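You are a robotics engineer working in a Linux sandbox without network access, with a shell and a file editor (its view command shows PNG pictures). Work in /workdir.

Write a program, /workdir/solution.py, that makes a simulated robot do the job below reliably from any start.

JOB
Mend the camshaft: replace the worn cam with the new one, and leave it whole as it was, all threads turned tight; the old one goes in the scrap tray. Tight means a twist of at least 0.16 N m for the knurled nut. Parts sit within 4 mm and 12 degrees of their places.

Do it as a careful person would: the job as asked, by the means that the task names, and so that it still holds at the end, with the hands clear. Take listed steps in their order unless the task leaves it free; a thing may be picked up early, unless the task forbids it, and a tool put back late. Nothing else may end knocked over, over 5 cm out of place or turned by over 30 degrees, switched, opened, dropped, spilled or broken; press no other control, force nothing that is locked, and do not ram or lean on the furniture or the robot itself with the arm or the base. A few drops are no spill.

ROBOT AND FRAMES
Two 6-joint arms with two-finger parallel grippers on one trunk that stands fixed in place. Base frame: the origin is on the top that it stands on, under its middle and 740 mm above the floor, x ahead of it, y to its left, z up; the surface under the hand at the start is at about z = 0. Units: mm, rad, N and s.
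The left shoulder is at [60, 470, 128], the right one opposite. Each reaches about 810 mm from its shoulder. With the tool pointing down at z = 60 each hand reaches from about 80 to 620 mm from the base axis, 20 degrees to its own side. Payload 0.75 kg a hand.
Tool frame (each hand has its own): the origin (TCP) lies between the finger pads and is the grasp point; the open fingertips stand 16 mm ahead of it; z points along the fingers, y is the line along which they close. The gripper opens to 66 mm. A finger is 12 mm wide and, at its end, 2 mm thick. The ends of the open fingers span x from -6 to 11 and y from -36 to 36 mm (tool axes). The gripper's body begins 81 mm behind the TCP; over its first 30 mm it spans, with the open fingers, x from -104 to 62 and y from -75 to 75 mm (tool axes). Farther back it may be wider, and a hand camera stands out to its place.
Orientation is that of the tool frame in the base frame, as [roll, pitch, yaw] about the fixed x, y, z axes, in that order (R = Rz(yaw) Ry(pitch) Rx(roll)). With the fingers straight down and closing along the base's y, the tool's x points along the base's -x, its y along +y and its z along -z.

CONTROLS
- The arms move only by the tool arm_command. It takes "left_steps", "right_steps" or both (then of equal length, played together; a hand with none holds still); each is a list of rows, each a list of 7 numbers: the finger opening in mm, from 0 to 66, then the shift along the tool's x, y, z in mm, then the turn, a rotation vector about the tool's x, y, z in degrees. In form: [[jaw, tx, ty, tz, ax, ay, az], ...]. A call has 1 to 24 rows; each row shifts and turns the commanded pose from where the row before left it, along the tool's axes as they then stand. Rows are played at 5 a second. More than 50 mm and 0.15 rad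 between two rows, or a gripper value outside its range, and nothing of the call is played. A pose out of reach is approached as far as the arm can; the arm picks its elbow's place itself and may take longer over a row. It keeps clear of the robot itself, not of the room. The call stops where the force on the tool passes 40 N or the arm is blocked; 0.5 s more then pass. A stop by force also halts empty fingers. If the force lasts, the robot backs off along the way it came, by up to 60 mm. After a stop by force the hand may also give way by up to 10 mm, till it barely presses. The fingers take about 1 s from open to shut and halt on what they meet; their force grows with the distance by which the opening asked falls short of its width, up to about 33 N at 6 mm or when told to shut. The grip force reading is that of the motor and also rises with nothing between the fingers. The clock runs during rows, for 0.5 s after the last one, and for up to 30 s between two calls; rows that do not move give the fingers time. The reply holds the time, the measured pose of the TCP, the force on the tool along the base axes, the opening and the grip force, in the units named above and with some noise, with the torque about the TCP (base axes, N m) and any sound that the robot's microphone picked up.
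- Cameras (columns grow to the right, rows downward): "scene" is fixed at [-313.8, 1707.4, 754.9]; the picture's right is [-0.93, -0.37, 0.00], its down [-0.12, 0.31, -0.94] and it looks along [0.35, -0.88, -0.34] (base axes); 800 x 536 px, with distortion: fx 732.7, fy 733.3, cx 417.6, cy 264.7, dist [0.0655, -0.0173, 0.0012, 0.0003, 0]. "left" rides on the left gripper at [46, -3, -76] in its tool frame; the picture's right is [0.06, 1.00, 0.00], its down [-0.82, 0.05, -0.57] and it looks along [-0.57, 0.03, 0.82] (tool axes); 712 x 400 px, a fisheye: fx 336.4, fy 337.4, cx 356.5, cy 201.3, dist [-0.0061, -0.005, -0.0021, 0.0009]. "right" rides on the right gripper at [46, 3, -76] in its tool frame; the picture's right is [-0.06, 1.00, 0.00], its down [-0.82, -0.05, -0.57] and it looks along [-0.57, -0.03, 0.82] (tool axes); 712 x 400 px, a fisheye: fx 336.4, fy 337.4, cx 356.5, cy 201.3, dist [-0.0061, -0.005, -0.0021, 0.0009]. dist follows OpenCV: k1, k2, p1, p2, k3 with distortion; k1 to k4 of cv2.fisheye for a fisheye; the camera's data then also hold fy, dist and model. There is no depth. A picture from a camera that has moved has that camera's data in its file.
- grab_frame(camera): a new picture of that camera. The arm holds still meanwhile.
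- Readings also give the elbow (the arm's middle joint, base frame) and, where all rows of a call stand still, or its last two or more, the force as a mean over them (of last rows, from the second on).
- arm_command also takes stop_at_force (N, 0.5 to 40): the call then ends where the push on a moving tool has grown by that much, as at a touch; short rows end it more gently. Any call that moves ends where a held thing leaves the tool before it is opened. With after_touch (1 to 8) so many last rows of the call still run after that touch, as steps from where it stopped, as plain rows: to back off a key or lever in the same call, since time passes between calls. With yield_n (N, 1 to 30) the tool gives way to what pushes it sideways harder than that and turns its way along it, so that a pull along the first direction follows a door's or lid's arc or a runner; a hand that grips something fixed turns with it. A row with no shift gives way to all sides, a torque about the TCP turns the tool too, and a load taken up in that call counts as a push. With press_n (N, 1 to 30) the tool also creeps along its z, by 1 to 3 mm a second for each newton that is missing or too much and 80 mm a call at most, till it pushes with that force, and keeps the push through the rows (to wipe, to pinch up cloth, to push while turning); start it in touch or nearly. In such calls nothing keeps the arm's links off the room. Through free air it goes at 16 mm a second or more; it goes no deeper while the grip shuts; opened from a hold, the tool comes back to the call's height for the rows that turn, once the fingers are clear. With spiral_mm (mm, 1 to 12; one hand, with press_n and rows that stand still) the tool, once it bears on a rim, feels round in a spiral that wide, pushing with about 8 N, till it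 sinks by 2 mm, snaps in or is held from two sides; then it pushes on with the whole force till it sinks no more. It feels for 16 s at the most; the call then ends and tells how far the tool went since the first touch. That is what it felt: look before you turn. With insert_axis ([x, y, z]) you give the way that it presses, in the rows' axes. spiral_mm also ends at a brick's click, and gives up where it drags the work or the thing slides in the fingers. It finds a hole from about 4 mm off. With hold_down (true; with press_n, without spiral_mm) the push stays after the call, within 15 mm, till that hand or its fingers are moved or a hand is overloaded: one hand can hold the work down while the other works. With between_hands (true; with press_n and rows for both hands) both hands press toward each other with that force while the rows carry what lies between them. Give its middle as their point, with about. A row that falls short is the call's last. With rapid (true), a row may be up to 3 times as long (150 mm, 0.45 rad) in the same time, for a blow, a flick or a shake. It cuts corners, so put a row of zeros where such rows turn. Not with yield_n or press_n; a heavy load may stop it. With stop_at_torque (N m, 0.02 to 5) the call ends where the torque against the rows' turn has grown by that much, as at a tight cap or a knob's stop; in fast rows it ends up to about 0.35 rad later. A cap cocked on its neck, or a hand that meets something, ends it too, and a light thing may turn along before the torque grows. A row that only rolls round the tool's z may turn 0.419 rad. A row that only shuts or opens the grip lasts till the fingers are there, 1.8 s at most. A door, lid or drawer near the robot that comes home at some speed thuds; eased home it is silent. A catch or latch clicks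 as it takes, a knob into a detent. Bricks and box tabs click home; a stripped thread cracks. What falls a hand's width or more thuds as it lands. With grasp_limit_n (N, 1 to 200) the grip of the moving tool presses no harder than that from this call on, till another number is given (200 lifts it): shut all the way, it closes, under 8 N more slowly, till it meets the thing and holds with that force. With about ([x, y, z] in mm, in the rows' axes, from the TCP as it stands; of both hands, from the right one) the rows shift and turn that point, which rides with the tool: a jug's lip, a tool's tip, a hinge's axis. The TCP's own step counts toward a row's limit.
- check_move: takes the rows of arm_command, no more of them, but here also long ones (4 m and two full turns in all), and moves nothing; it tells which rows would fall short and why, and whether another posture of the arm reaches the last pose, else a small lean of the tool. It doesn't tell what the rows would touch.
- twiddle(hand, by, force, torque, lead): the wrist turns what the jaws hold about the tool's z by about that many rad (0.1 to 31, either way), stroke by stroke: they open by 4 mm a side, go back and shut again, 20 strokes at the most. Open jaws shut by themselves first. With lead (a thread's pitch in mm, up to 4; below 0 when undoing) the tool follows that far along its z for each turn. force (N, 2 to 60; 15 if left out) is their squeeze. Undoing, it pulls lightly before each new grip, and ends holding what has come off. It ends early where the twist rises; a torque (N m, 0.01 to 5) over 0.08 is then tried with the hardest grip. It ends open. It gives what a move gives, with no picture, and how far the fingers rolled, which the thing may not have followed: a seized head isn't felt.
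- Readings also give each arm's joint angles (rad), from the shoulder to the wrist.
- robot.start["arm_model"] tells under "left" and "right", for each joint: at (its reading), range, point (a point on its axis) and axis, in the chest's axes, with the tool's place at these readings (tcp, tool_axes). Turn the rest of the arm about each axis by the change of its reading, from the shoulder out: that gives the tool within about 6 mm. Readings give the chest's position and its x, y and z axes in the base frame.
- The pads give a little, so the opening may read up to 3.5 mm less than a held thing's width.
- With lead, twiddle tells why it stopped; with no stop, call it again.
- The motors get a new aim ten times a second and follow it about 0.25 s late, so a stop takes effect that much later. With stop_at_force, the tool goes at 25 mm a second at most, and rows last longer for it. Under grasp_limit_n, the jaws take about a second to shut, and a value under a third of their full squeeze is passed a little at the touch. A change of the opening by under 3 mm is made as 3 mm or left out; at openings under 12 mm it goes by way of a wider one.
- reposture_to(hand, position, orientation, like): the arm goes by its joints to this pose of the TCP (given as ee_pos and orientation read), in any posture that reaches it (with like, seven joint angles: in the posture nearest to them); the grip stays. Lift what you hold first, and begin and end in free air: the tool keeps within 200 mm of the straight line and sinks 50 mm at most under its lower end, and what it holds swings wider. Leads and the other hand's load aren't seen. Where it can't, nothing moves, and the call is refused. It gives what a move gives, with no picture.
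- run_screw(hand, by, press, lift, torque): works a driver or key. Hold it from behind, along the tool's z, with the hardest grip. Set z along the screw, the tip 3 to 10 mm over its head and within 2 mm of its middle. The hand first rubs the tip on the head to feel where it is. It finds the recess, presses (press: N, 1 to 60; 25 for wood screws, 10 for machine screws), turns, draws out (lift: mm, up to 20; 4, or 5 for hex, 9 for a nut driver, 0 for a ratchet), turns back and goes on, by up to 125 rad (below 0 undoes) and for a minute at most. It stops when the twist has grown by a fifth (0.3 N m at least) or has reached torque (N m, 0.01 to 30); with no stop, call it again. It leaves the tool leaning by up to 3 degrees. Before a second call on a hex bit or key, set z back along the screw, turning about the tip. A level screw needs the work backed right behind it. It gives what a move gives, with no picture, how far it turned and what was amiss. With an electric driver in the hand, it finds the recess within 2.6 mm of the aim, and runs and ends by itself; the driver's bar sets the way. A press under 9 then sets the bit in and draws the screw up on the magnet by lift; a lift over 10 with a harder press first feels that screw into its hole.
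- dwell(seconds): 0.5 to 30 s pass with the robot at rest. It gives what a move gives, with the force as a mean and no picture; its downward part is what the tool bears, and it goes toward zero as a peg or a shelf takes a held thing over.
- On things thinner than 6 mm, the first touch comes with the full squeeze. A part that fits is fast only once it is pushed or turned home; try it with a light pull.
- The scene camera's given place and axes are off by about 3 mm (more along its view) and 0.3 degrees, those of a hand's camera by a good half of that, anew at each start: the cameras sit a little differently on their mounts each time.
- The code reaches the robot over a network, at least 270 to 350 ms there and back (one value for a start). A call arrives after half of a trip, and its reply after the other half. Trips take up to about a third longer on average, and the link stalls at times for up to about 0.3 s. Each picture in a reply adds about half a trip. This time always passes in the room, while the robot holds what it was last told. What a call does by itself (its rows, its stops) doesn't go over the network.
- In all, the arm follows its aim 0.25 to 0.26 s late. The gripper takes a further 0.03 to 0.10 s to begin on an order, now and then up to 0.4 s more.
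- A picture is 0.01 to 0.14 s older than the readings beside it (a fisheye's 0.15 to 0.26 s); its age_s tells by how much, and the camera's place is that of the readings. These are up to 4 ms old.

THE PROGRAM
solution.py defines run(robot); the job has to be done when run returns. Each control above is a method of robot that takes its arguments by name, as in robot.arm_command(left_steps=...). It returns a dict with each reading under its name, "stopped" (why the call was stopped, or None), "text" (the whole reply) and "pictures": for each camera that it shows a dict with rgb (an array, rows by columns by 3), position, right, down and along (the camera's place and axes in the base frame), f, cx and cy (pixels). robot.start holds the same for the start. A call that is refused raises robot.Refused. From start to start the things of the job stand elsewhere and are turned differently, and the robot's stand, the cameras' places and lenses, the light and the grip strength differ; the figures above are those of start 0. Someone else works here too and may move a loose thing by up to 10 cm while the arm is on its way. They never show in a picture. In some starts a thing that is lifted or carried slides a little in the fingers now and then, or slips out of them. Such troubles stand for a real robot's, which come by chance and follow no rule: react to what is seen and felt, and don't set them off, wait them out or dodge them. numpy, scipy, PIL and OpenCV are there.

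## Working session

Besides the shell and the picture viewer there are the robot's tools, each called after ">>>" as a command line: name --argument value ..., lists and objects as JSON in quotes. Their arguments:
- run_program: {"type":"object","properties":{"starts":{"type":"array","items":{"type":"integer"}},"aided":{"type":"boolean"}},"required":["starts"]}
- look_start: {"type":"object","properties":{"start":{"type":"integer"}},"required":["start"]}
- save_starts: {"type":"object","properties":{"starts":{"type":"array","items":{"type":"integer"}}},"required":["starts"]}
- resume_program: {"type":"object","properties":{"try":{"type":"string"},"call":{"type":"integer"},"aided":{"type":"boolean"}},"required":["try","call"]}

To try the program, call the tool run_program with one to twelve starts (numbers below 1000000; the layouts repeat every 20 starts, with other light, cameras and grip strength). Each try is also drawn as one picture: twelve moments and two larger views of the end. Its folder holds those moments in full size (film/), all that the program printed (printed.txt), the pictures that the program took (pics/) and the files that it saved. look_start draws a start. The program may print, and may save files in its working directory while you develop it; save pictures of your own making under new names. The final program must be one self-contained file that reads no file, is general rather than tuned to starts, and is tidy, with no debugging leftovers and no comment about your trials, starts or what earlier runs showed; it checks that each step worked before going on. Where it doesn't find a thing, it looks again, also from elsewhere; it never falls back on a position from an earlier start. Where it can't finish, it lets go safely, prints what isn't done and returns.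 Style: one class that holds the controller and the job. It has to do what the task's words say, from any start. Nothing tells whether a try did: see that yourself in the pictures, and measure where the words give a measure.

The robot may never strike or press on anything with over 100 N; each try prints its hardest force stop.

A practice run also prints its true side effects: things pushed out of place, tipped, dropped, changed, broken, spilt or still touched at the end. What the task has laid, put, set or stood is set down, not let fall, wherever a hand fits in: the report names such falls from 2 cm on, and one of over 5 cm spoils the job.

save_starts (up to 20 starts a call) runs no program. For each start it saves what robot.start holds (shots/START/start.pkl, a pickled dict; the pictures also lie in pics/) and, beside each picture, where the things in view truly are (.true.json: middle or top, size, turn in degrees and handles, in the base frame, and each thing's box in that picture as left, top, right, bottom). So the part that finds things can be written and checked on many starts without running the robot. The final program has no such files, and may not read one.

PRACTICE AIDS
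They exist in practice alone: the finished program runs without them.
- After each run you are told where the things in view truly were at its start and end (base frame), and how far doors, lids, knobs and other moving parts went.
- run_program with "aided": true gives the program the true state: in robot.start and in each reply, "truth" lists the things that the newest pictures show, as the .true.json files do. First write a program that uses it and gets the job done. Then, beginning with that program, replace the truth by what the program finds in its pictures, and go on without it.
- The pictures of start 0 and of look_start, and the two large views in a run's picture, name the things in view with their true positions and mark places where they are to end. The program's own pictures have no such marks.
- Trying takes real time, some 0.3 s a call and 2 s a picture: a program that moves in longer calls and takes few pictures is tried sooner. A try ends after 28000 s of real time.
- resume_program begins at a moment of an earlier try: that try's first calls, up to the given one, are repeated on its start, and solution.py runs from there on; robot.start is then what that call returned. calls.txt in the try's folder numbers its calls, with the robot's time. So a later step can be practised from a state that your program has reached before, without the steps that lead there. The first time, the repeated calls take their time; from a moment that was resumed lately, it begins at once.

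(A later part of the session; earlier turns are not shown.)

```bash
cd /workdir && cat p3_vision.py p4_shapes.py
```

```text
# ---------------------------------------------------------------- pictures

BLUR = 0.3
# How far edges are sought, in pixels, round by round.
SHARP, SOFT = (7, 4, 3, 2), (14, 10, 7, 6)


def ramp(value, none, full):
    return np.clip((value - none) / (full - none), 0, 1)


def table_colour(rgb):
    """The commonest tan of a picture: all other colours are judged against it, whatever the light."""
    pixels = cv2.blur(rgb, (5, 5))[::4, ::4].reshape(-1, 3)
    pixels = pixels[(pixels[:, 1] > 60) & (pixels.max(1) < 250)]
    tints = np.log((pixels[:, ::2] + 4) / (pixels[:, 1:2] + 4))
    counts, reds, blues = np.histogram2d(*tints.T, (40, 35), ((-0.1, 0.3), (-0.43, -0.08)))
    warm_enough = reds[:-1, None] - blues[None, :-1] > 0.1
    peak = np.unravel_index(np.argmax(ndimage.gaussian_filter(counts, 1.5) * warm_enough), counts.shape)
    tan = np.linalg.norm(tints - [reds[peak[0]], blues[peak[1]]], axis=1) < 0.05
    return np.median(pixels[tan], axis=0) if tan.any() else np.array([150.0, 142, 117])


def shades_of(tone):
    """For each colour that matters, how much each pixel looks like it (0 to 1)."""
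    r, g, b = cv2.split(cv2.GaussianBlur(tone, (0, 0), 0.8))
    red, warm, light = np.log(r / g), np.log(r / b), (r + g + b) / 3
    tan = ramp(abs(red), 0.12, 0.06) * ramp(warm, -0.17, -0.07) * ramp(warm, 0.28, 0.14)
    plain = ramp(warm, -0.07, -0.17) * ramp(warm, -0.75, -0.55) * ramp(abs(red + 0.08), 0.3, 0.18)
    dark = ramp(light, 0.55, 0.35) * ramp(abs(red), 0.5, 0.3) * ramp(warm, 0.5, 0.25)
    return dict(
        table=tan * ramp(light, 0.3, 0.45), grey=plain * ramp(light, 0.35, 0.55), white=plain * ramp(light, 0.95, 1.35),
        dark=dark, steel=np.maximum(plain, dark), light=3 * np.log(np.minimum(np.minimum(r, g), b)),
        red=ramp(red, 0.25, 0.5) * ramp(np.log(g / b), 0.4, 0.2), green=ramp(red, -0.25, -0.5) * ramp(np.log(g / b), -0.2, -0.05),
        golden=ramp(np.log(g / b), 0.12, 0.4) * ramp(red, -0.25, -0.1))


def project(view, points):
    """Pixels of points that are given in the camera's frame."""
    off = np.hypot(points[..., 0], points[..., 1]) + 1e-9
    angle = np.minimum(np.arctan2(off, points[..., 2]), 1.5)
    bent = angle * np.polyval([*view.dist[::-1], 1], angle * angle)
    return points[..., :2] * (bent / off)[..., None] * view.focus + view.centre


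def sample(image, pixels, outside=0):
    grid = pixels.reshape(-1, pixels.shape[-2], 2).astype(np.float32)
    values = [cv2.remap(image, grid[first:first + 30000], None, cv2.INTER_LINEAR, borderValue=(outside,) * 4)
              for first in range(0, len(grid), 30000)]
    return np.concatenate(values).reshape(pixels.shape[:-1] + image.shape[2:])


def cover(view, corners, margin=3):
    """Mark what a convex body, given by its corners in the camera's frame, hides."""
    mask = np.zeros(view.clear.shape, np.uint8)
    for low, high in zip(*[np.linspace(*corners, 7)[first:first + 6] for first in (0, 1)]):
        pixels = project(view, np.vstack([low, high, (low + np.roll(low, 1, 0)) / 2, (high + np.roll(high, 1, 0)) / 2]))
        cv2.fillConvexPoly(mask, cv2.convexHull(pixels.round().astype(np.int32)), 1)
    view.clear[cv2.dilate(mask, np.ones((2 * margin + 1,) * 2)) > 0] = 0


def unmasked(view):
    return Record(**{**vars(view), "clear": np.ones_like(view.clear)})


def make_view(picture, tool, width):
    """A picture made ready for the searches. `tool` is the tool's pose in the camera's frame."""
    rgb = picture["rgb"].astype(np.float32)
    tone = ((rgb + 8) / (table_colour(rgb) + 8)).astype(np.float32)
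    view = Record(tone=tone, shades=shades_of(tone), focus=np.array([picture["f"], picture["fy"]]),
                  centre=np.array([picture["cx"], picture["cy"]]), dist=np.array(picture["dist"]))
    rows, columns = np.indices(rgb.shape[:2])
    view.clear = (np.hypot(columns - view.centre[0], rows - view.centre[1]) < 1.03 * view.focus[0]).astype(np.float32)
    for side in (-1, 1):
        cover(view, carry(tool, (FINGER + [0, width / 2, 0]) * [1, side, 1]))
    return view


def support(view, patches, pose, trials):
    """How well the picture bears out a thing's coloured patches, for trial steps away from a pose (camera frame)."""
    turns = pose[:3, :3] @ Rotation.from_rotvec(trials[:, 3:]).as_matrix()
    shifts = carry(pose, trials[:, :3])
    total = np.zeros(len(trials))
    for points, shade, weight in patches:
        if len(points):
            pixels = project(view, points @ turns.transpose(0, 2, 1) + shifts[:, None])
            likeness = 0.3 + (view.shades[shade] - 0.3) * view.clear
            total += weight * sample(likeness, pixels, 0.3).mean(1)
    return total / sum(max(weight, 0) for _, _, weight in patches)


def shifts(extent, spacing, turns=(0.0,)):
    """Trial steps over a level square, each with these turns about the upright."""
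    line = np.arange(-extent, extent + 0.01, spacing)
    x, y, turn = (values.ravel() for values in np.meshgrid(line, line, turns))
    return np.c_[x, y, np.zeros((len(x), 3)), turn]


def guesses(view, world, thing, middle, extent, count=5):
    """The likeliest poses of a thing that stands level within `extent` of a pose, with their scores, the best first.

    `world` is the frame of that pose as seen from the camera.
    """
    round_patches, turned_patches = thing.patches(None)
    spacing = thing.radius / 6
    trials, found = shifts(extent, spacing), []
    scores = support(view, round_patches, world @ middle, trials) - 3e-4 * np.hypot(*trials[:, :2].T)
    for _ in range(count):
        step = trials[np.argmax(scores)]
        scores[np.hypot(*(trials - step)[:, :2].T) < thing.radius] = -np.inf
        place, near = stepped(middle, step), shifts(spacing, spacing / 2, thing.turns)
        fits = support(view, round_patches + turned_patches, world @ place, near)
        found.append((fits.max(), stepped(place, near[np.argmax(fits)])))
    return found


def home_in(view, patches, pose, spread):
    """The step from a pose at which the patches fit best, by rounds of trials drawn from its covariance."""
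    draw, mean, scatter = np.random.default_rng(0), np.zeros(6), spread
    stiffness = np.linalg.inv(spread)
    for _ in range(7):
        trials = draw.multivariate_normal(mean, scatter, 400, method="eigh")
        score = support(view, patches, pose, trials) - 0.004 * ((trials @ stiffness) * trials).sum(1)
        best = trials[np.argsort(-score)[:40]]
        mean, scatter = best.mean(0), 1.3 * np.cov(best.T) + 0.002 * spread
    return mean


def edge_offsets(view, pixels, normals, shade, reach):
    """How far along its outward normal each edge point is seen (nan: not at all).

    The shade is the one inside the edge; "any" takes every change of colour, and None means a thin dark line.
    """
    along = np.arange(-reach - 4, reach + 4.1, 0.5)
    lines = pixels[:, None] + normals[:, None] * along[:, None]
    beside = normals[:, None, ::-1] * [1, -1]
    tone = np.mean([sample(view.tone, lines + side * beside) for side in (-1, 0, 1)], axis=0)
    likeness = sample(view.shades.get(shade, view.shades["light"]), lines)
    inner, outer = np.roll(likeness, 5, 1), np.roll(likeness, -5, 1)
    if shade:
        slope = np.linalg.norm(ndimage.gaussian_filter1d(tone, 1.5, axis=1, order=1), axis=2)
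        strength = slope if shade == "any" else slope * ramp(inner - outer, 0.1, 0.35)
    else:
        dip = ndimage.gaussian_filter1d(tone.mean(2), 1.5, axis=1, order=2)
        strength = 2 * dip * ramp(np.minimum(inner, outer) - likeness, 0.05, 0.2)
    peak = np.argmax((strength * (1 - 0.5 * (along / (reach + 4)) ** 2))[:, 8:-8], axis=1) + 8
    rows = np.arange(len(peak))
    before, top, after = (strength[rows, peak + shift] for shift in (-1, 0, 1))
    offset = along[peak] + 0.25 * (before - after) / np.minimum(before - 2 * top + after, -1e-6)
    found = (top > 0.012) & (top >= np.maximum(before, after)) & (sample(view.clear, lines)[rows, peak] > 0.99)
    return np.where(found, offset, np.nan)


def fit_edges(view, outline, pose, spread, step=None, reaches=SHARP):
    """Fit a thing's edges to the picture.

    `outline(eye)` lists the edges that show from a place in the thing's frame. `pose` (camera frame) and its covariance
    `spread` tell what is known before. Blur shifts each kind of edge a little, and that is fitted along with the pose.
    """
    step = np.zeros(6) if step is None else step.copy()
    nudges = np.diag([0.1] * 3 + [1e-3] * 3)
    for reach in reaches:
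        now = stepped(pose, step)
        edges = outline(invert(now)[:3, 3])
        slopes, offsets = [np.zeros((0, 6 + len(edges)))], [np.zeros(0)]
        for (points, tangents, outward, shade), kind in zip(edges, np.eye(len(edges))):
            if not len(points):
                continue
            pixels = project(view, carry(now, points))
            normals = (project(view, carry(now, points + 0.1 * tangents)) - pixels)[:, ::-1] * [1, -1]
            normals *= np.sign(((project(view, carry(now, points + 0.1 * outward)) - pixels) * normals).sum(1))[:, None]
            normals /= np.linalg.norm(normals, axis=1)[:, None] + 1e-12
            shown = (sample(view.clear, pixels + 3 * normals) > 0.99) & (sample(view.clear, pixels - 3 * normals) > 0.99)
            moves = [((project(view, carry(stepped(pose, step + nudge), points)) - pixels) * normals).sum(1) / nudge.sum()
                     for nudge in nudges]
            slopes.append(np.c_[np.transpose(moves), np.tile(kind * bool(shade), (len(points), 1))][shown])
            offsets.append(edge_offsets(view, pixels, normals, shade, reach)[shown])
        slopes, offsets = np.vstack(slopes), np.concatenate(offsets)
        sought, found = len(offsets), np.isfinite(offsets)
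        slopes, offsets, change = slopes[found], offsets[found], np.zeros(slopes.shape[1])
        stiffness = np.eye(len(change)) / BLUR ** 2
        stiffness[:6, :6] = np.linalg.inv(spread)
        for scale in np.geomspace(reach, reach / 5, 8):
            weights = 1 / (1 + ((offsets - slopes @ change) / scale) ** 2) ** 2 / 0.6 ** 2
            knowledge = slopes.T @ (slopes * weights[:, None])
            change = np.linalg.solve(knowledge + stiffness, slopes.T @ (weights * offsets) - stiffness[:, :6] @ step)
        step += change[:6]
    knowledge = knowledge[:6, :6] - knowledge[:6, 6:] @ np.linalg.solve((knowledge + stiffness)[6:, 6:], knowledge[6:, :6])
    good = int((abs(offsets - slopes @ change) < 0.4 * reaches[-1]).sum())
    return Record(pose=stepped(pose, step), step=step, knowledge=knowledge, good=good, share=good / max(sought, 1))


def fit_thing(view, thing, pose, spread, starts=()):
    """Fit a thing near a pose (camera frame): by its colours if the pose is rough, then by its edges.

    `starts` are further steps from which to try the edges.
    """
    rough = np.sqrt(np.trace(spread[:3, :3])) > 2
    step = home_in(view, sum(thing.patches(invert(pose)[:3, 3]), []), pose, spread) if rough else np.zeros(6)
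    fits = [fit_edges(view, thing.outline, pose, spread, start, thing.reaches) for start in (step, *starts)]
    fit = max(fits, key=lambda fit: fit.good)
    fit.sure = fit.share > 0.6 and fit.good > thing.least_edges
    return fit
# ---------------------------------------------------------------- what the things look like

UP = np.array([0.0, 0, 1])
# One finger from its tip back, y counted outward from the pad (tool frame).
FINGER = np.array([[[-1.6, 0, 16], [8.4, 0, 16], [8.4, 2, 16], [-1.6, 2, 16]],
                   [[-19, 0, -76], [28, 0, -76], [28, 55, -76], [-19, 55, -76]]], float)
# The housing's frame stands on the table under the shaft, with x toward the column of switches.
DIAL_RADIUS, DIAL_HEIGHT = 58.0, 50.5
FLANGE = ((-62.0, -85, 0), (86.0, 85, 5))
BODY = ((-62.0, -64, 5), (84, 64, 50))
SWITCHES = ((52.0, -16, 50), (79, 16, 158))
PLATE = ((80.0, -21.8, 50), (84.0, 21.8, 158))
STACK = ((-25.0, -25, 60), (25, 25, 172))
TRAY = ((-64.0, -54, 0), (64, 54, 35))
TRAY_FLOOR = 4.0
TRAY_WALLS = [((-65, -55, 0), (-59, 55, 35)), ((59, -55, 0), (65, 55, 35)),
              ((-65, -55, 0), (65, -49, 35)), ((-65, 49, 0), (65, 55, 35))]
# The robot's own post, in the base frame.
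POST = [((-42, -42, 0), (42, 42, 50)), ((-32, -28, 0), (28, 28, 120)),
        ((-55, -16, 0), (6, 16, 200)), ((-130, -16, 0), (-20, 16, 420))]
HEX_TOP, NUT_SEAT, NUT_START, STUD_TOP, PITCH = 156.0, 156.0, 164.0, 171.4, 1.25


def ring(radius, height, count=24):
    angles = np.linspace(0, 2 * np.pi, count, endpoint=False)
    return np.c_[radius * np.cos(angles), radius * np.sin(angles), np.full(count, float(height))]


def polygon(corners, height, spacing):
    """Points along the sides of a level polygon, and their outward directions. The corners go anticlockwise."""
    points, normals = [], []
    for first, second in zip(corners, np.roll(corners, -1, 0)):
        side = np.append(second - first, 0)
        count = max(int(np.linalg.norm(side) / spacing) - 1, 1)
        points += [np.append(first, height) + side * share for share in np.arange(1, count + 1) / (count + 1)]
        normals += [np.cross(side, UP) / np.linalg.norm(side)] * count
    return np.array(points), np.array(normals)


def rectangle(box, height, margin=0.0, spacing=8.0):
    (x0, y0, _), (x1, y1, _) = np.add(box, [[-margin], [margin]])
    return polygon(np.array([[x0, y0], [x1, y0], [x1, y1], [x0, y1]]), height, spacing)


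def unhidden(eye, points, boxes, margin=1.5):
    """Which points can be seen from the eye past these boxes."""
    free = np.ones(len(points), bool)
    rays = eye - points + 1e-9
    for low, high in boxes:
        first, second = (np.subtract(low, margin) - points) / rays, (np.add(high, margin) - points) / rays
        free &= np.maximum(first, second).min(1) < np.maximum(np.minimum(first, second).max(1), 0)
    return free


def edge(points, outward, shade, shown=slice(None), tangents=None):
    tangents = np.cross(UP, outward) if tangents is None else tangents
    return points[shown], tangents[shown], outward[shown], shade


def silhouette(eye, points, outward, bottom, top):
    """Lift the points of an upright body's footprint to the height at which the eye sees its outline."""
    facing = ((eye - points) * outward).sum(1) > 0
    return np.c_[points[:, :2], np.where(facing == (eye[2] > top), bottom, top)]


def housing_outline(eye):
    tall = [STACK, SWITCHES, PLATE]
    rim = ring(DIAL_RADIUS, DIAL_HEIGHT, 90)
    spokes = np.vstack([ring(radius, DIAL_HEIGHT, 6) for radius in np.arange(26, 37, 2)])
    across = np.cross(UP, spokes) / np.hypot(*spokes[:, :2].T)[:, None]
    flange, flange_out = rectangle(FLANGE, 0, spacing=6)
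    flange = silhouette(eye, flange, flange_out, 0, FLANGE[1][2])
    plate, plate_out = rectangle(PLATE, PLATE[1][2], spacing=2)
    far = (((eye - plate) * plate_out).sum(1) < 0) & (plate_out[:, 0] > -0.5)
    stud = ring(3.08, STUD_TOP, 14)
    return [edge(rim, ring(1, 0, 90), "light", unhidden(eye, rim, tall)),
            edge(spokes, across, None, unhidden(eye, spokes, tall)),
            edge(flange, flange_out, "grey", unhidden(eye, flange, tall + [BODY]) & (flange_out[:, 1] != 0)),
            edge(plate, plate_out, "grey", far & unhidden(eye, plate, [STACK])),
            edge(stud, ring(1, 0, 14), "grey", np.full(14, np.hypot(*eye[:2]) < 0.7 * (eye[2] - STUD_TOP)))]


def housing_patches(eye):
    """Coloured patches of the assembled unit: those that are round about the shaft, and the others."""
    tall = [STACK, SWITCHES, PLATE]
    around = np.vstack([rectangle(FLANGE, 0, margin, 22)[0] for margin in (7, 22)])
    column = np.vstack([rectangle(SWITCHES, height, -8, 6)[0] + [3, 0, 0] for height in (110, 158)])
    patches = [(np.vstack([ring(43, DIAL_HEIGHT, 16), ring(55, DIAL_HEIGHT)]), "white", 3, tall),
               (ring(63, DIAL_HEIGHT), "white", -1, tall), (ring(63, DIAL_HEIGHT), "grey", 1, tall),
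               (np.vstack([ring(13, 173, 10), ring(20, 154, 12)]), "golden", 2, []),
               (rectangle(FLANGE, 5, -6, 22)[0], "grey", 2, tall), (around, "table", 2, tall + [BODY]),
               (column, "dark", 1, [STACK])]
    patches = [(points if eye is None else points[unhidden(eye, points, boxes, 0)], shade, weight)
               for points, shade, weight, boxes in patches]
    return patches[:4], patches[4:]


def tray_patches(eye):
    inside, around = rectangle(TRAY, 18, -10, 14)[0], rectangle(TRAY, 18, 20, 14)[0]
    return ([(np.vstack([ring(20, 18, 6), ring(45, 18, 14)]), "steel", 2), (ring(105, 18), "table", 1)],
            [(inside, "steel", 2), (inside, "dark", 1), (around, "table", 2)])


def tray_outline(eye):
    rim, out = rectangle(TRAY, 0, spacing=4)
    off_the_corners = (TRAY[1][:2] - abs(rim[:, :2])).max(1) > 12
    return [edge(silhouette(eye, rim, out, 0, TRAY[1][2]), out, "steel", off_the_corners)]


def make_housing():
    return Record(name="camshaft unit", kind="unit", outline=housing_outline, patches=housing_patches, radius=DIAL_RADIUS,
                  turns=np.radians(np.arange(-60, 61, 6)), reaches=SHARP, least_edges=45, place=np.eye(4),
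                  boxes=[FLANGE, BODY, SWITCHES, PLATE, STACK])


def make_tray():
    return Record(name="scrap tray", kind="tray", outline=tray_outline, patches=tray_patches, radius=TRAY[1][0],
                  turns=np.radians(np.arange(-90, 90, 6)), reaches=SOFT, least_edges=48, place=None, boxes=TRAY_WALLS)


def make_part(name, shade, radius, height, seat, outline, turned_patches=(), neck=0.0):
    """A part of the stack. Its frame lies in the middle of its underside."""
    face = np.vstack([ring(radius - 2.5, height, 20), ring(11.5, height, 10)])

    def patches(eye):
        around = ring(radius + 8, height / 2)
        if eye is not None:
            around = silhouette(eye, ring(radius + 3, 0), ring(1, 0), neck, height)
        return [(face, shade, 2), (around[3:-2] if turned_patches else around, shade, -2)], list(turned_patches)

    return Record(name=name, kind=shade, radius=radius, height=height, seat=seat, place=seat, lobed=False, outline=outline,
                  patches=patches, turns=(0.0,), reaches=SHARP, least_edges=30,
                  grips=grips_at(np.radians(np.arange(0, 360, 30)), neck),
                  boxes=[((-radius, -radius, 0), (radius, radius, height))])


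def grips_at(turns, neck=0.0):
    """The tool's poses, in a part's frame, for holding it at these turns. Only the nut has to be on the wrist's axis."""
    height, ahead = (TIP + neck + 1.5, 0) if neck else (TIP + 1.5, 2)
    return np.array([pointing_down((0, 0, height), turn) @ rigid((-ahead, 0, 0)) for turn in turns])


def make_nut():
    def outline(eye):
        return [edge(silhouette(eye, ring(16.9, 0, 72), ring(1, 0, 72), 3.2, 16.5), ring(1, 0, 72), "any"),
                edge(ring(5.2, 17, 20), -ring(1, 0, 20), "any")]

    return make_part("nut", "golden", 17, 17, upright(0, 0, NUT_SEAT), outline, neck=3)


def make_spacer(name, seat):
    """A spacer's sides mirror whatever is round it, so only the edges of its face count."""
    def outline(eye):
        return [edge(ring(15.65, 10, 60), ring(1, 0, 60), "any"), edge(ring(8.8, 10, 30), -ring(1, 0, 30), "any")]

    return make_part(name, "steel", 16, 10, upright(0, 0, seat), outline)


def make_cam(name, shade, seat, dial):
    """A cam whose lobe, along its x, belongs at this angle on the dial."""
    corners = ring(1, 0, 72)[:, :2] * np.interp(abs(wrap(np.arange(72) * np.pi / 36)), np.radians([20, 35]), [31, 23])[:, None]
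    rim, out = polygon(corners, 0, 9)
    bore, bore_out = polygon(ring(8.5, 0, 6)[:, :2], 11, 1.5)
    arrow, arrow_out = polygon(np.array([[29, 0], [12.8, 6], [12.8, -6]]), 11, 1.7)

    def outline(eye):
        side_hidden = ((eye - rim) * out).sum(1) < 0
        return [edge(silhouette(eye, rim, out, 0, 11), out, shade, side_hidden | (np.linalg.norm(eye) > 230)),
                edge(bore, -bore_out, shade, ((eye - bore) * bore_out).sum(1) > 0), edge(arrow, -arrow_out, shade)]

    lobe = np.array([[x, y, 11] for x in (23, 27) for y in (-9, -5.5, 5.5, 9)], float)
    mark = np.array([[15.5, -2.5, 11], [15.5, 2.5, 11], [19, 0, 11], [22, 0, 11]])
    cam = make_part(name, shade, 23, 11, upright(0, 0, seat, np.radians(180 + dial)), outline, [(lobe, shade, 1), (mark, shade, -1)])
    cam.lobed, cam.turns, cam.boxes = True, np.radians(np.arange(0, 360, 6)), [((-23, -23, 0), (31, 23, 11))]
    cam.grips = grips_at(np.radians([0, 30, -30, 180, 150, -150]))
    return cam


def shaft_grips(part, place):
    """The grips that keep the fingers off the switches with the part at this place on the shaft, the handiest first."""
    along = (place @ part.grips)[:, 0, 0]
    order = np.argsort(along)
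    return part.grips[order[abs(along[order]) > abs(along).max() - 0.05] if part.lobed else order]


def on_shaft(part):
    return part.place is not None and np.hypot(*part.place[:2, 3]) < 10


def finger_outline(eye):
    """The tips of the open fingers and the flanks next to them (tool frame)."""
    back, edges = np.linspace(2, 22, 11)[:, None], []
    far, near, outer = FINGER[0, :3] + [0, OPEN / 2, 0]
    for side in ([1, 1, 1], [1, -1, 1]):
        for points, outward in ((np.linspace(far, near, 10)[1:-1], [0, -1, 0]),
                                (far + back * [-0.18, 0, -1], [-1, -1, 0]), (outer + back * [0.17, 0.5, -1], [1, 0, 0])):
            edges.append(edge(points * side, np.tile(outward, (len(points), 1)) * side, "dark",
                              tangents=np.gradient(points, axis=0) * side))
    return edges


def hand_points(width):
    """Points on the underside of a hand that is open this wide (tool frame)."""
    fingers = [(x * (1 + back / 45), side * (width / 2 + 3 + 0.55 * back), TIP - back)
               for back in (0, 12, 24, 36, 52, 70) for x in (-6, 11) for side in (-1, 1)]
    body = [(x, y, -72) for x in np.linspace(-106, 68, 8) for y in np.linspace(-77, 77, 7)]
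    return np.array([(0, 0, TIP + 2)] + fingers + body)


def gap_to_box(points, box):
    return np.linalg.norm(np.maximum(np.maximum(box[0] - points, points - box[1]), 0), axis=-1)
```

```bash
cd /workdir && cat p5_ctrl.py p6_see.py
```

```text
# ---------------------------------------------------------------- the job

# Where a hand looks over the table from and where it waits: x, y (to the hand's own side) and z in the base frame.
LOOKOUTS = ((120, 330, 320), (260, 250, 320), (180, 120, 310), (380, 170, 310), (20, 200, 310))
REST = (260, 470, 330)
# The map of the table: the size of a cell, and how far it reaches from the shaft.
CELL, MAP_REACH = 5.0, 600.0
TALL = 270.0
# A part's underside is free of the shaft at this height.
ABOVE_STUD = 190.0
# How far the wrist turns the nut with one grip.
STROKE = 5.6
# The twist at which the nut has come down on the stack, and the twist to tighten it to (N m).
SNUG, TIGHT = 0.14, 0.32


class Stuck(Exception):
    """The job cannot go on."""


class Dropped(Exception):
    """A part has left the fingers."""


class CamshaftRepair:
    def __init__(self, robot):
        self.robot = robot
        self.left, self.right = self.describe("left", 1), self.describe("right", -1)
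        self.take_in(robot.start)
        self.housing, self.tray = make_housing(), make_tray()
        self.nut = make_nut()
        self.upper_parts = [make_cam("yellow cam", "golden", 143, dial=60), make_spacer("upper spacer", 133),
                            make_cam("green cam", "green", 122.4, dial=300), make_spacer("lower spacer", 112.2)]
        self.worn, self.new = (make_cam(name, "red", 101.4, dial=120) for name in ("worn cam", "new cam"))
        self.new.place = None
        self.post = Record(kind="post", radius=42, boxes=POST, place=None)
        self.things = [self.housing, self.post, self.tray, self.nut, *self.upper_parts, self.worn, self.new]
        self.bare = self.room = self.busy = None

    # ------------------------------------------------------------ moving

    def describe(self, hand, side):
        start = self.robot.start
        model = start["arm_model"][hand]
        chest = rigid(start["chest position"])
        limits = np.array(model["range"])
        real = limits[:, 1] > limits[:, 0]
        axes, points = np.array(model["axis"])[real], carry(chest, model["point"])[real]
        limits = limits[real] + [0.08, -0.08]
        limits[2, 0] = 0.4
        picture = start["pictures"][hand]
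        camera = framed(picture["position"], [picture["right"], picture["down"], picture["along"]])
        return Record(
            hand=hand, side=side, real=real, limits=limits, rest=np.array(model["at"])[real], points=points,
            shoulder=points[1], axes=axes / np.linalg.norm(axes, axis=1)[:, None],
            tool=chest @ framed(model["tcp"], model["tool_axes"]), mount=invert(self.read_pose(start, hand)) @ camera,
            prior=np.zeros(len(SPREAD)), errors=np.zeros(len(SPREAD)), covariance=np.diag(SPREAD ** 2), sightings=[],
            sag=SAG.copy(), friction=FRICTION.copy(), aim=None, jaw=OPEN, load=None, grip=None)

    @staticmethod
    def read_pose(reply, hand):
        return rigid(reply[hand + "_ee_pos"], Rotation.from_euler("xyz", reply[hand + "_orientation"]).as_rotvec())

    def take_in(self, reply):
        self.reply = reply
        for arm in (self.left, self.right):
            rough = np.array(reply[arm.hand + "_joint angles"])[arm.real]
            fine = inverse(arm, self.read_pose(reply, arm.hand), rough)
            arm.joints = rough if fine is None else fine
            arm.width = reply[arm.hand + "_width"]

    @staticmethod
    def where(arm):
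        return tool_pose(arm, arm.joints)

    def anchor(self, arm):
        """Make the commanded pose, from which all rows count, a known one."""
        aim = forward(arm, arm.joints + arm.sag * burden(arm, arm.joints))
        like = np.zeros(len(arm.real))
        like[arm.real] = arm.joints
        self.take_in(self.robot.reposture_to(
            hand=arm.hand, position=aim[:3, 3].tolist(),
            orientation=Rotation.from_matrix(aim[:3, :3]).as_euler("xyz").tolist(), like=like.tolist()))
        arm.aim = aim

    def command(self, arm, steps, **options):
        """Play steps (shift and rotation vector in the tool's axes). Tells whether they ran to their end."""
        for first in range(0, len(steps), 24):
            batch = steps[first:first + 24]
            rows = [[float(arm.jaw), *map(float, step[:3]), *map(float, np.degrees(step[3:]))] for step in batch]
            self.take_in(self.robot.arm_command(**{arm.hand + "_steps": rows}, **options))
            for step in batch:
                arm.aim = arm.aim @ rigid(step[:3], step[3:])
            cut_short = self.reply["stopped"] or any("out of reach" in key for key in self.reply)
            if cut_short:
                self.anchor(arm)
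            if arm.load and arm.width < 2 * arm.load.radius - 12:
                arm.load.place, arm.load = levelled(self.where(arm) @ arm.grip), None
                raise Dropped
            if cut_short:
                return False
        return True

    def follow(self, arm, path, free=True):
        """Run through joint readings, aiming beyond each by the joints' sag and friction.

        What a hand misses by in free air corrects the figures for these.
        """
        steps, start, aim = [], arm.joints, arm.aim
        joints, slip = start, np.zeros(6)
        for after in path:
            slip = np.clip(slip + (after - joints) / REVERSAL, -1, 1)
            goal = forward(arm, after + (arm.sag + arm.friction * slip) * burden(arm, after))
            for parts in range(int(max(np.linalg.norm(between(aim, goal).reshape(2, 3), axis=1) / [48, 0.145])) + 1, 0, -1):
                steps.append(between(aim, goal) / parts)
                aim = aim @ rigid(steps[-1][:3], steps[-1][3:])
            joints = after
        done = self.command(arm, steps)
        if done and free:
            miss = np.clip(joints - arm.joints, -0.015, 0.015) * (abs(joints - start) > 0.015)
            arm.sag += 0.15 * miss
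            arm.friction = np.clip(arm.friction + 0.15 * miss * slip, FRICTION / 2, FRICTION * 2)
        return done

    def swing(self, arm, joints):
        """Go by the joints to these readings."""
        trace = [forward(arm, q) for q in np.linspace(arm.joints, joints, 7)]
        size = sum(np.linalg.norm(between(*pair).reshape(2, 3), axis=1) for pair in zip(trace, trace[1:]))
        return self.follow(arm, [arm.joints + part * (joints - arm.joints) for part in eased(max(size / [42, 0.135]))])

    def slide(self, arm, goal, speed=60.0, free=True):
        """Go along a straight line to a true pose nearby; the speed is in mm/s."""
        here = self.where(arm)
        way = between(here, goal)
        path = [arm.joints]
        for part in eased(max(np.linalg.norm(way.reshape(2, 3), axis=1) / [speed / 5, 0.1])):
            path.append(joints_for(arm, here @ rigid(way[:3] * part, way[3:] * part), path[-1] + arm.errors[ZEROS]))
            if path[-1] is None:
                raise Stuck("a place is out of the arm's reach")
        return self.follow(arm, path[1:], free)

    def set_jaw(self, arm, opening):
        arm.jaw = min(opening, OPEN)
        self.command(arm, [np.zeros(6)])

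    def clearance(self, poses, width=OPEN, but=None):
        """For each pose of a hand, how far it stays from everything that stands on the table."""
        poses = np.reshape(poses, (-1, 4, 4))
        points = hand_points(width) @ poses[:, :3, :3].transpose(0, 2, 1) + poses[:, None, :3, 3]
        room = ndimage.map_coordinates(self.room, np.moveaxis(points[..., :2] + MAP_REACH, -1, 0) / CELL, order=1)
        gaps = [np.hypot(room, np.maximum(points[..., 2] - TALL, 0))]
        for thing in self.things:
            if thing.place is not None and thing is not but and thing.place[2, 3] < STACK[0][2]:
                local = carry(invert(thing.place), points)
                gaps += [gap_to_box(local, box) for box in thing.boxes]
        return np.min(gaps, axis=(0, 2))

    def route(self, arm, goal):
        """Joint readings along a swing to above the goal, no higher and no less direct than it takes to clear everything."""
        here, best = self.where(arm), (-np.inf, None)
        for inward, height in itertools.product((0, 0.2, 0.4), (0, 70, 120, 170, 215, 250, 300, 330)):
            stops = [reaching(arm, raised(pose, max(height - pose[2, 3], 0))) for pose in (here, goal)]
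            if height <= here[2, 3] + 5:
                stops[0] = arm.joints
            if inward and stops[0] is not None and stops[1] is not None:
                middle = tool_pose(arm, np.mean(stops, axis=0))
                stops.insert(1, reaching(arm, upright(*(-inward * outward(arm, middle[:3, 3]))) @ middle))
            if any(stop is None for stop in stops):
                continue
            path = np.array([tool_pose(arm, joints) for leg in zip(stops, stops[1:]) for joints in np.linspace(*leg, 25)])
            gap = min(self.clearance(path).min(), path[:, 2, 3].min() - TIP - 15)
            if gap > best[0] + 3:
                best = gap, stops
            if gap > 14:
                break
        if best[1] is None:
            raise Stuck("a place is out of the arm's reach")
        return best[1]

    def travel(self, arm, goal):
        """Take a hand to a pose in free air, with the other hand out of its way."""
        if self.busy not in (None, arm):
            self.retire(self.busy)
        self.busy = arm
        for _ in range(3):
            start, *stops = self.route(arm, goal)
            bottom = reaching(arm, goal)
            if ((start is arm.joints or self.slide(arm, tool_pose(arm, start), 150)) and all(self.swing(arm, stop) for stop in stops)
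                    and (np.allclose(stops[-1], bottom) or self.slide(arm, tool_pose(arm, bottom), 150))):
                return
        raise Stuck(f"something is in the way of the {arm.hand} arm")

    @staticmethod
    def station(arm, place, yaw):
        """The true pose of a hand at one of its lookouts or at rest."""
        return base_pose(arm) @ pointing_down(np.multiply(place, (1, arm.side, 1)), yaw * arm.side)

    def retire(self, arm):
        self.travel(arm, self.station(arm, REST, -0.5))
        self.busy = None
    # ------------------------------------------------------------ seeing

    def look(self, arm):
        picture = self.robot.grab_frame(camera=arm.hand)["pictures"][arm.hand]
        tool = invert(mount_pose(arm, arm.errors))
        view = make_view(picture, tool, arm.width)
        given = framed(picture["position"], [picture["right"], picture["down"], picture["along"]])
        joints = inverse(arm, given @ invert(arm.mount), arm.joints)
        view.arm, view.joints = arm, arm.joints if joints is None else joints
        if arm.load:
            self.sight_load(view)
            reach = arm.load.boxes[0][1][0] + 1
            cover(view, carry(tool @ arm.grip, [ring(reach, 0), ring(reach, arm.load.height)]))
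        return view

    @staticmethod
    def world_in(view):
        return invert(camera_pose(view.arm, view.joints))

    @staticmethod
    def sight_fingers(view):
        """Learn from the open fingers how the camera sits on the hand."""
        fit = fit_edges(unmasked(view), finger_outline, *expect(view.arm), reaches=(14, 8, 4, 2))
        if fit.share > 0.7:
            calibrate(view.arm, fit)

    def sight_housing(self, view):
        """Learn from the housing where the hand truly is. Tells whether it was seen."""
        fit = fit_thing(view, self.housing, *expect(view.arm, view.joints))
        if fit.sure:
            calibrate(view.arm, fit, view.joints)
        return fit.sure

    def discover_housing(self, views, yaw):
        """Search views for the housing, with nothing known but perhaps its yaw. Tells whether two of them agree on it."""
        arm, finds = views[0].arm, []
        before = arm.sightings, arm.errors.copy(), arm.covariance
        for view in views:
            for _, guess in guesses(view, self.world_in(view) @ base_pose(arm), self.housing, upright(280, 0), 280, 3):
                for turn in heading(guess) + np.array([0, 0.7, -0.7]) if yaw is None else [yaw]:
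                    assume_housing(arm, *guess[:2, 3], turn)
                    fit = fit_thing(view, self.housing, *expect(arm, view.joints))
                    finds.append((fit.good * fit.sure, view, arm.errors[HOUSING].copy()))
        _, clearest, assumed = max(finds, key=lambda find: find[0])
        assume_housing(arm, *assumed)
        if sum(self.sight_housing(view) for view in sorted(views, key=lambda view: view is not clearest)) > 1:
            return True
        arm.sightings, arm.errors, arm.covariance = before
        return False

    def sight_load(self, view):
        """Learn how the held part sits in the fingers."""
        arm = view.arm
        mount = mount_pose(arm, arm.errors)
        square = OVERTURNED @ levelled(OVERTURNED @ arm.grip)
        axes = np.kron(np.eye(2), square[:3, :3])
        spread = axes.T @ np.diag([3, 1.5, 2.5, 0.01, 0.04, 0.1]) ** 2 @ axes
        starts = [axes[0] * shift for shift in (0, -3, 3, -6, 6)]
        fit = fit_thing(unmasked(view), arm.load, invert(mount) @ square, spread, starts)
        view.shows_load = fit.share > 0.45
        if view.shows_load:
            arm.grip = mount @ fit.pose

    def sight(self, views, thing, near, extent):
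        """Search views for a loose thing within so far of a place, and note where it is. Tells whether it was seen."""
        fits = []
        twins = [other for other in self.things if other is not thing and other.kind == thing.kind and other.place is not None]
        for view in views:
            world = self.world_in(view)
            likely = [guess for score, guess in guesses(view, world, thing, levelled(near), extent) if score > 0.35]
            for guess in likely + [levelled(near)]:
                fit = fit_thing(view, thing, world @ guess, np.diag([4, 4, 3, 0.01, 0.01, 0.15]) ** 2, [np.zeros(6)])
                fit.place = levelled(invert(world) @ fit.pose)
                if fit.sure and all(np.linalg.norm((fit.place - twin.place)[:3, 3]) > 15 for twin in twins):
                    fits.append(fit)
        if fits:
            thing.place = max(fits, key=lambda fit: fit.good * fit.share).place
        return bool(fits)

    def sight_anywhere(self, views, thing):
        return self.sight(views, thing, base_pose(self.left) @ upright(220, 0), 420)

    @staticmethod
    def viewpoint(place, yaw, back, height, aside=0.0):
        """A pose from which the hand's camera looks down on a place."""
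        return pointing_down((*place[:2, 3], height), yaw) @ rigid((back, aside, 0))

    def survey(self, arm, yaw=None):
        """Find the housing with this hand and look at it from several sides. Gives the views that were taken."""
        views = []
        for lookout in LOOKOUTS:
            self.swing(arm, reaching(arm, self.station(arm, lookout, -np.pi / 2)))
            if not views:
                self.sight_fingers(self.look(arm))
            views.append(self.look(arm))
            if len(views) > 2 and self.discover_housing(views, yaw):
                break
        else:
            raise Stuck("the camshaft unit was not found")
        for turn, back in ((0, 40), (1.5, 40), (-1.5, 40)) if arm is self.left else ((0.5, 150), (-0.5, 150)):
            joints = reaching(arm, self.viewpoint(np.eye(4), bearing(arm, np.zeros(3)) + turn, back, 290))
            if joints is not None and self.swing(arm, joints):
                views.append(self.look(arm))
                self.sight_housing(views[-1])
        return views

    def map_table(self, views):
        """Note how far each spot lies from anything but bare table, and from anything large, which may be tall."""
        line = np.arange(-MAP_REACH, MAP_REACH + 1, CELL)
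        cells = np.stack([*np.meshgrid(line, line, indexing="ij"), np.zeros((len(line),) * 2)], -1)
        bare = np.zeros(cells.shape[:2], bool)
        for view in views:
            world = self.world_in(view)
            steep = np.linalg.norm(cells - invert(world)[:3, 3], axis=2) < 2.2 * invert(world)[2, 3]
            bare |= steep & (sample(view.shades["table"] * view.clear, project(view, carry(world, cells))) > 0.6)
        bare = ndimage.binary_closing(ndimage.binary_opening(bare))
        unknown = ~bare
        self.post.place = base_pose(self.left)
        for thing, box in ((self.housing, FLANGE), (self.post, POST[0]), (self.tray, TRAY), (self.new, self.new.boxes[0])):
            if thing.place is not None:
                unknown &= gap_to_box(carry(invert(thing.place), cells), box) > 15
        self.bare = ndimage.distance_transform_edt(bare) * CELL
        self.room = np.maximum(ndimage.distance_transform_edt(ndimage.distance_transform_edt(unknown) < 7) - 7, 0) * CELL

    def get_bearings(self):
        views = []
        for arm in (self.right, self.left):
            self.anchor(arm)
            self.swing(arm, reaching(arm, self.station(arm, REST, -0.5)))
        views += self.survey(self.right)
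        self.swing(self.right, reaching(self.right, self.station(self.right, REST, -0.5)))
        views += self.survey(self.left, self.right.errors[HOUSING][2])
        self.busy = self.left
        missing = [thing for thing in (self.tray, self.new) if not self.sight_anywhere(views, thing)]
        self.map_table(views)
        for thing in missing:
            self.search(thing)
            self.map_table(views)
```

```bash
cd /workdir && cat p7_hand.py p8_shaft.py p9_job.py
```

```text
    # ------------------------------------------------------------ loose parts

    def search(self, thing):
        """Look for a loose thing round its last place, then all over the table."""
        arms, looks, last = [self.right, self.left], [], thing.place
        if last is not None:
            last = upright(*last[:2, 3])
            arms.sort(key=lambda arm: np.linalg.norm(outward(arm, last[:3, 3])))
            # What a hand holds fills the middle of its picture.
            sides = [(10, 170), (10, -170)] if arms[0].load else [(70, 0)]
            looks = [(arms[0], self.viewpoint(last, bearing(arms[0], last[:3, 3]) + turn, back, 230, aside))
                     for turn in (0, 1, -1, 2, -2) for back, aside in sides]
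        looks += [(arm, self.station(arm, lookout, yaw)) for yaw in (-1.2, -2.6) for arm in arms for lookout in LOOKOUTS]
        for arm, pose in looks:
            if reaching(arm, pose, 0.3) is not None and self.clearance(pose)[0] > 10:
                self.travel(arm, pose)
                views = [self.look(arm)]
                if last is not None and self.sight(views, thing, last, 140):
                    return
                if (last is None or thing is not self.tray) and self.sight_anywhere(views, thing):
                    return
        raise Stuck(f"the {thing.name} cannot be found")

    def best_grip(self, arm, part, grips):
        """The grip that leaves the hand the most room where the part lies, or None if none can be had."""
        poses = part.place @ grips
        gaps = self.clearance(poses, but=part)
        for index in np.argsort(wrist_turn(arm, poses) - np.minimum(gaps, 25)):
            if gaps[index] > 5 and can_work_at(arm, poses[index]):
                return grips[index]
        return None

    def choose_spot(self, arm, taker=None, grip=None):
        """A free place for the held part; if a taker is named, one where that hand can get it by this grip."""
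        part, uses = arm.load, [(arm, invert(arm.grip))] + ([(taker, grip)] if taker else [])
        spots = np.argwhere(self.bare[::3, ::3] > 45) * 3 * CELL - MAP_REACH
        for hand, _ in uses:
            spots = spots[abs(np.linalg.norm(outward(hand, spots), axis=1) - 390) < 185]
        for thing in self.things:
            if thing.place is not None:
                spots = spots[np.linalg.norm(spots - thing.place[:2, 3], axis=1) > thing.radius + 60]
        remote = np.linalg.norm(spots + 0.4 * outward(self.left, np.zeros(3)), axis=1)
        nearest = np.argsort(remote)[:300]
        places = np.array([upright(*spot, 0, yaw) for spot in spots[nearest] for yaw in np.radians(np.arange(0, 360, 30))])
        if len(places):
            gaps = np.min([self.clearance(places @ grip) for _, grip in uses], axis=0)
            cost = 0.05 * remote[nearest].repeat(12) + sum(wrist_turn(hand, places @ grip) for hand, grip in uses)
            for index in np.argsort(cost - np.minimum(gaps, 30)):
                if gaps[index] > 8 and all(can_work_at(hand, places[index] @ grip) for hand, grip in uses):
                    return places[index]
        raise Stuck(f"there is no free place for the {part.name}")

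    def shut_on(self, arm, part):
        """Shut the fingers. Tells whether what they find is as wide as this part."""
        self.set_jaw(arm, 0)
        return abs(arm.width - (2 * part.radius - 1.6)) < 3

    def grasp(self, arm, part, grip):
        if not self.shut_on(arm, part):
            self.set_jaw(arm, OPEN)
            return False
        arm.load, arm.grip, part.place = part, invert(grip if part.lobed else part.grips[0]), None
        return True

    def release(self, arm):
        part, arm.load = arm.load, None
        part.place = levelled(self.where(arm) @ arm.grip)
        self.set_jaw(arm, 2 * part.radius + 12)

    def move_load(self, arm, place, height, speed=60.0, free=True):
        """Take the held part straight to a height over a place. Gives by how much it has stayed above that."""
        self.slide(arm, raised(place, height - place[2, 3]) @ invert(arm.grip), speed, free)
        return (self.where(arm) @ arm.grip)[2, 3] - height

    def pick(self, arm, part, grip):
        """Pick a part up if it still lies where it was seen last. Tells whether the hand has it."""
        arm.jaw, planned = OPEN, part.place @ grip
        self.travel(arm, raised(planned, 80) @ rigid((20, 0, 0)))
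        if not self.sight([self.look(arm)], part, part.place, 30):
            self.search(part)
            return False
        goal = part.place @ grip
        if (np.linalg.norm(between(planned, goal).reshape(2, 3), axis=1) > [10, 0.2]).any():
            return False
        self.slide(arm, raised(goal, part.height + 8), 120)
        self.slide(arm, goal, 50)
        held = self.where(arm)[2, 3] < goal[2, 3] + 5 and self.grasp(arm, part, grip)
        self.slide(arm, raised(goal, 40))
        return held

    def lay(self, arm, place):
        """Lower the held part onto a place and let go. If it meets something on the way, it is lifted again."""
        lowest = place[2, 3] + max(TIP - invert(arm.grip)[2, 3], 0)
        self.move_load(arm, place, lowest + 12, 120)
        rests = self.move_load(arm, place, lowest - 1, 40, False) < 7
        if rests:
            self.release(arm)
        self.slide(arm, raised(self.where(arm), 45), 100)
        return rests

    def set_down(self, arm, taker=None, grip=None):
        """Put the held part on a free spot of the table."""
        for _ in range(5):
            place = self.choose_spot(arm, taker, grip)
            self.travel(arm, raised(place, 100) @ invert(arm.grip))
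            view = self.look(arm)
            pixels = project(view, carry(self.world_in(view) @ place, np.vstack([ring(r, 0) for r in (8, 20, 32, 40)])))
            covered = sample(((view.shades["table"] < 0.3) * view.clear).astype(np.float32), pixels).mean()
            if covered < 0.1 and self.lay(arm, place):
                return
            row, column = ((place[:2, 3] + MAP_REACH) / CELL).astype(int)
            self.bare[max(row - 10, 0):row + 11, max(column - 10, 0):column + 11] = 0
        raise Stuck(f"the {arm.load.name} could not be set down")

    def fetch(self, arm, part, grips):
        """Get a loose part into a hand by one of these grips. If it lies badly for that, it is shifted first."""
        for _ in range(8):
            options = [(arm, self.best_grip(arm, part, grips))]
            options += [(hand, self.best_grip(hand, part, part.grips)) for hand in (self.left, self.right)]
            for count, (hand, grip) in enumerate(options):
                if grip is not None:
                    break
            else:
                raise Stuck(f"neither hand can get at the {part.name}")
            if self.pick(hand, part, grip):
                if count == 0:
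                    return
                self.set_down(hand, arm, grips[0])
        raise Stuck(f"the {part.name} could not be picked up")

    def put_in_tray(self, arm):
        for _ in range(4):
            self.search(self.tray)
            places = np.array([upright(*self.tray.place[:2, 3], TRAY_FLOOR, yaw) for yaw in np.radians(np.arange(0, 360, 10))])
            poses = places @ invert(arm.grip)
            order = np.argsort(wrist_turn(arm, poses) - self.clearance(poses, 2 * arm.load.radius + 12))
            index = next((index for index in order if can_work_at(arm, poses[index])), None)
            if index is None:
                raise Stuck("the scrap tray is out of reach")
            self.travel(arm, raised(poses[index], 70))
            if self.lay(arm, places[index]):
                return
        raise Stuck("the worn cam could not be put in the scrap tray")

    # ------------------------------------------------------------ the shaft

    def face_shaft(self, pose):
        """Take the left hand to a pose over the shaft and make sure of the housing's place from there. Gives the view."""
        for shift in ((0, 0, 0), (25, 0, -20), (0, 30, -20), (0, -30, -20)):
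            self.travel(self.left, pose @ rigid(shift))
            view = self.look(self.left)
            if self.sight_housing(view):
                return view
        raise Stuck("the camshaft unit is no longer where it was")

    def reach_down_shaft(self, part):
        """Bring the open fingers round the topmost part. Gives the grip."""
        arm, place = self.left, upright(0, 0, part.place[2, 3], heading(part.place))
        grip = shaft_grips(part, place)[0]
        arm.jaw, above = OPEN, raised(place @ grip, ABOVE_STUD - place[2, 3])
        self.face_shaft(raised(above, 10) @ rigid((25, 0, 0)))
        self.slide(arm, above)
        # Round a spacer the fingers open so little that they cannot get beside the cam under it.
        arm.jaw = min(2 * part.radius + (20 if part.lobed else 10), OPEN)
        self.slide(arm, raised(place @ grip, 14), 100)
        self.slide(arm, place @ grip, 40, False)
        return grip

    def leave_shaft(self):
        here = self.where(self.left)
        self.slide(self.left, raised(here, ABOVE_STUD + TIP - here[2, 3]), 100)

    def take_off(self, part):
        arm = self.left
        if part is self.nut:
            return self.undo_nut()
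        for _ in range(4):
            place = part.place
            if self.grasp(arm, part, self.reach_down_shaft(part)):
                if self.move_load(arm, upright(0, 0, 0, heading(place)), ABOVE_STUD, 50, False) > -10:
                    return
                self.release(arm)
            self.leave_shaft()
        raise Stuck(f"the {part.name} does not come off the shaft")

    def thread_on(self, place, depth):
        """Lower the held part to just past a rim, feeling for the hole if it meets that rim. Tells whether it got there."""
        arm = self.left
        if self.move_load(arm, place, depth, 25, False) > 3:
            self.command(arm, [np.zeros(6)] * 3, press_n=6, spiral_mm=5)
        return (self.where(arm) @ arm.grip)[2, 3] < depth + 3

    def put_on(self, part):
        """Put the held part on the shaft: a cam or spacer on its seat, the nut on the start of its thread."""
        arm, seat = self.left, part.seat[2, 3]
        for twist in (0, 0, 0.06, -0.06, 0.12, -0.12):
            place = part.seat @ upright(0, 0, 0, twist)
            self.face_shaft(raised(place, ABOVE_STUD - 5 - seat) @ invert(arm.grip))
            self.move_load(arm, place, STUD_TOP + 4)
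            if part is self.nut:
                seated = self.thread_on(place, NUT_START)
            else:
                seated = (self.thread_on(place, HEX_TOP + 5) and self.thread_on(place, HEX_TOP - 8)
                          and self.move_load(arm, place, seat - 1, 40, False) < 5)
            if seated:
                self.release(arm)
                part.place = part.seat if part is not self.nut else upright(0, 0, NUT_START)
                return
            self.move_load(arm, place, ABOVE_STUD, 50, False)
        raise Stuck(f"the {part.name} does not go onto the shaft")

    # ------------------------------------------------------------ the nut

    def roll(self, reading, pace=0.41, sink=0.0, **options):
        """Turn the left wrist alone to this reading, by so much a row."""
        angle = reading - self.left.joints[5]
        rows = max(int(np.ceil(abs(angle) / pace)), 1)
        return self.command(self.left, [np.array([0, 0, sink, 0, 0, -angle]) / rows] * rows, **options)

    def regrip_nut(self, reading):
        """Let go of the nut, wind the wrist to this reading and grip the nut again."""
        arm, nut = self.left, self.nut
        for _ in range(3):
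            self.set_jaw(arm, 2 * nut.radius + 12)
            self.roll(reading)
            here = self.where(arm)
            goal = upright(0, 0, nut.place[2, 3], heading(here) + np.pi) @ nut.grips[0]
            miss = between(here, goal)
            if np.hypot(*miss[:2]) > 1 or abs(miss[2]) > 1.5:
                self.slide(arm, goal, 20)
            if self.shut_on(arm, nut):
                return
        raise Stuck("the nut could not be gripped")

    def wind_nut(self, reading, **options):
        """Turn the gripped nut, and keep count of its height. Tells whether it turned freely all the way."""
        before = self.left.joints[5]
        free = self.roll(reading, **options)
        height = self.nut.place[2, 3] + PITCH * (self.left.joints[5] - before) / (2 * np.pi)
        self.nut.place = upright(0, 0, np.clip(height, NUT_SEAT, NUT_START))
        return free

    def undo_nut(self):
        arm, nut = self.left, self.nut
        self.reach_down_shaft(nut)
        for _ in range(14):
            self.regrip_nut(-STROKE / 2)
            self.wind_nut(STROKE / 2)
            if nut.place[2, 3] >= NUT_START:
                here = self.where(arm)
                self.slide(arm, raised(here, 8), 30, False)
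                if self.where(arm)[2, 3] > here[2, 3] + 5:
                    arm.load, arm.grip, nut.place = nut, invert(nut.grips[0]), None
                    self.slide(arm, raised(here, ABOVE_STUD - NUT_START))
                    return
                self.slide(arm, here, 30, False)
        raise Stuck("the nut does not come off")

    def pull_tight(self):
        """Turn the snug nut on in small steps. Tells whether the twist became enough."""
        arm = self.left
        for _ in range(10):
            if arm.joints[5] < -STROKE / 2:
                break
            self.command(arm, [np.array([0, 0, 0, 0, 0, 0.05])])
            if self.reply["left_torque"][2] >= TIGHT:
                return True
        return False

    def do_up_nut(self):
        """Run the nut down from the start of its thread and tighten it. Tells whether it got all the way down."""
        for _ in range(14):
            self.regrip_nut(STROKE / 2)
            near_the_stack = self.nut.place[2, 3] < NUT_SEAT + 2.6
            if not self.wind_nut(-STROKE / 2, pace=0.14 if near_the_stack else 0.41, sink=1.5, stop_at_torque=SNUG):
                if self.pull_tight():
                    self.set_jaw(self.left, OPEN)
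                    return self.nut.place[2, 3] < NUT_SEAT + 1.6
        raise Stuck("the nut does not become tight")
    # ------------------------------------------------------------ the steps

    def find_fallen(self, part):
        """Find a part that has slipped out of the fingers: back on the shaft, or anywhere else."""
        self.set_jaw(self.busy, OPEN)
        fell_from = part.place
        if np.hypot(*fell_from[:2, 3]) < 30:
            heights = [NUT_START] if part is self.nut else [part.seat[2, 3], HEX_TOP]
            for yaw in (0, 0.6):
                views = [self.face_shaft(self.viewpoint(np.eye(4), yaw, 25, ABOVE_STUD + 30))]
                for height in heights:
                    if self.sight(views, part, upright(0, 0, height, heading(fell_from)), 0) and on_shaft(part):
                        return
        part.place = fell_from
        self.search(part)

    def park(self, part):
        if on_shaft(part):
            self.take_off(part)
            self.set_down(self.left)

    def in_tray(self, part):
        return gap_to_box(carry(invert(self.tray.place), part.place[:3, 3] + UP), TRAY) == 0

    def scrap(self, part):
        if on_shaft(part):
            self.take_off(part)
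            self.set_down(self.left, self.right, part.grips[0])
        if not self.in_tray(part):
            self.fetch(self.right, part, part.grips)
            self.put_in_tray(self.right)

    def mount(self, part):
        if on_shaft(part):
            miss = between(part.seat, part.place)
            if part is self.nut or abs(miss[2]) < 4 and (abs(miss[5]) < 0.2 or not part.lobed):
                return
            self.park(part)
        self.fetch(self.left, part, shaft_grips(part, part.seat))
        self.put_on(part)
        self.leave_shaft()

    def fasten(self, nut):
        for _ in range(3):
            self.mount(nut)
            self.reach_down_shaft(nut)
            if self.do_up_nut():
                return self.leave_shaft()
            self.leave_shaft()
            self.park(nut)
        raise Stuck("the nut jams before it is down")

    def persist(self, step, part):
        """Do a step with a part; whenever the part slips out of the fingers, find it and take the step up again."""
        for _ in range(6):
            try:
                return step(part)
            except Dropped:
                self.find_fallen(part)
        raise Stuck(f"the {part.name} keeps slipping out of the fingers")

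    def let_go(self):
        """Leave whatever is held in a safe place, and take the hands away."""
        arm = self.busy
        if arm is None:
            return
        over_shaft = np.hypot(*self.where(arm)[:2, 3]) < 15 and self.where(arm)[2, 3] < STUD_TOP + TIP + 5
        if arm.load and not over_shaft:
            try:
                self.set_down(arm)
            except Dropped:
                pass
        arm.load = None
        self.set_jaw(arm, OPEN)
        if over_shaft:
            self.leave_shaft()
        self.retire(arm)

    def run(self):
        removals = [(self.park, part, "take off the") for part in (self.nut, *self.upper_parts)]
        mountings = [(self.mount, part, "fit the") for part in (self.new, *self.upper_parts[::-1])]
        to_do = [*removals, (self.scrap, self.worn, "scrap the"), *mountings, (self.fasten, self.nut, "tighten the")]
        try:
            self.get_bearings()
            while to_do:
                self.persist(*to_do[0][:2])
                to_do.pop(0)
        except (Stuck, self.robot.Refused) as trouble:
            print(f"Stopped: {trouble}. Not done: " + ", ".join(f"{words} {part.name}" for _, part, words in to_do) + ".")
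        try:
            self.let_go()
        except (Stuck, self.robot.Refused) as trouble:
            print(f"The hands could not be taken away: {trouble}.")


def run(robot):
    CamshaftRepair(robot).run()
```

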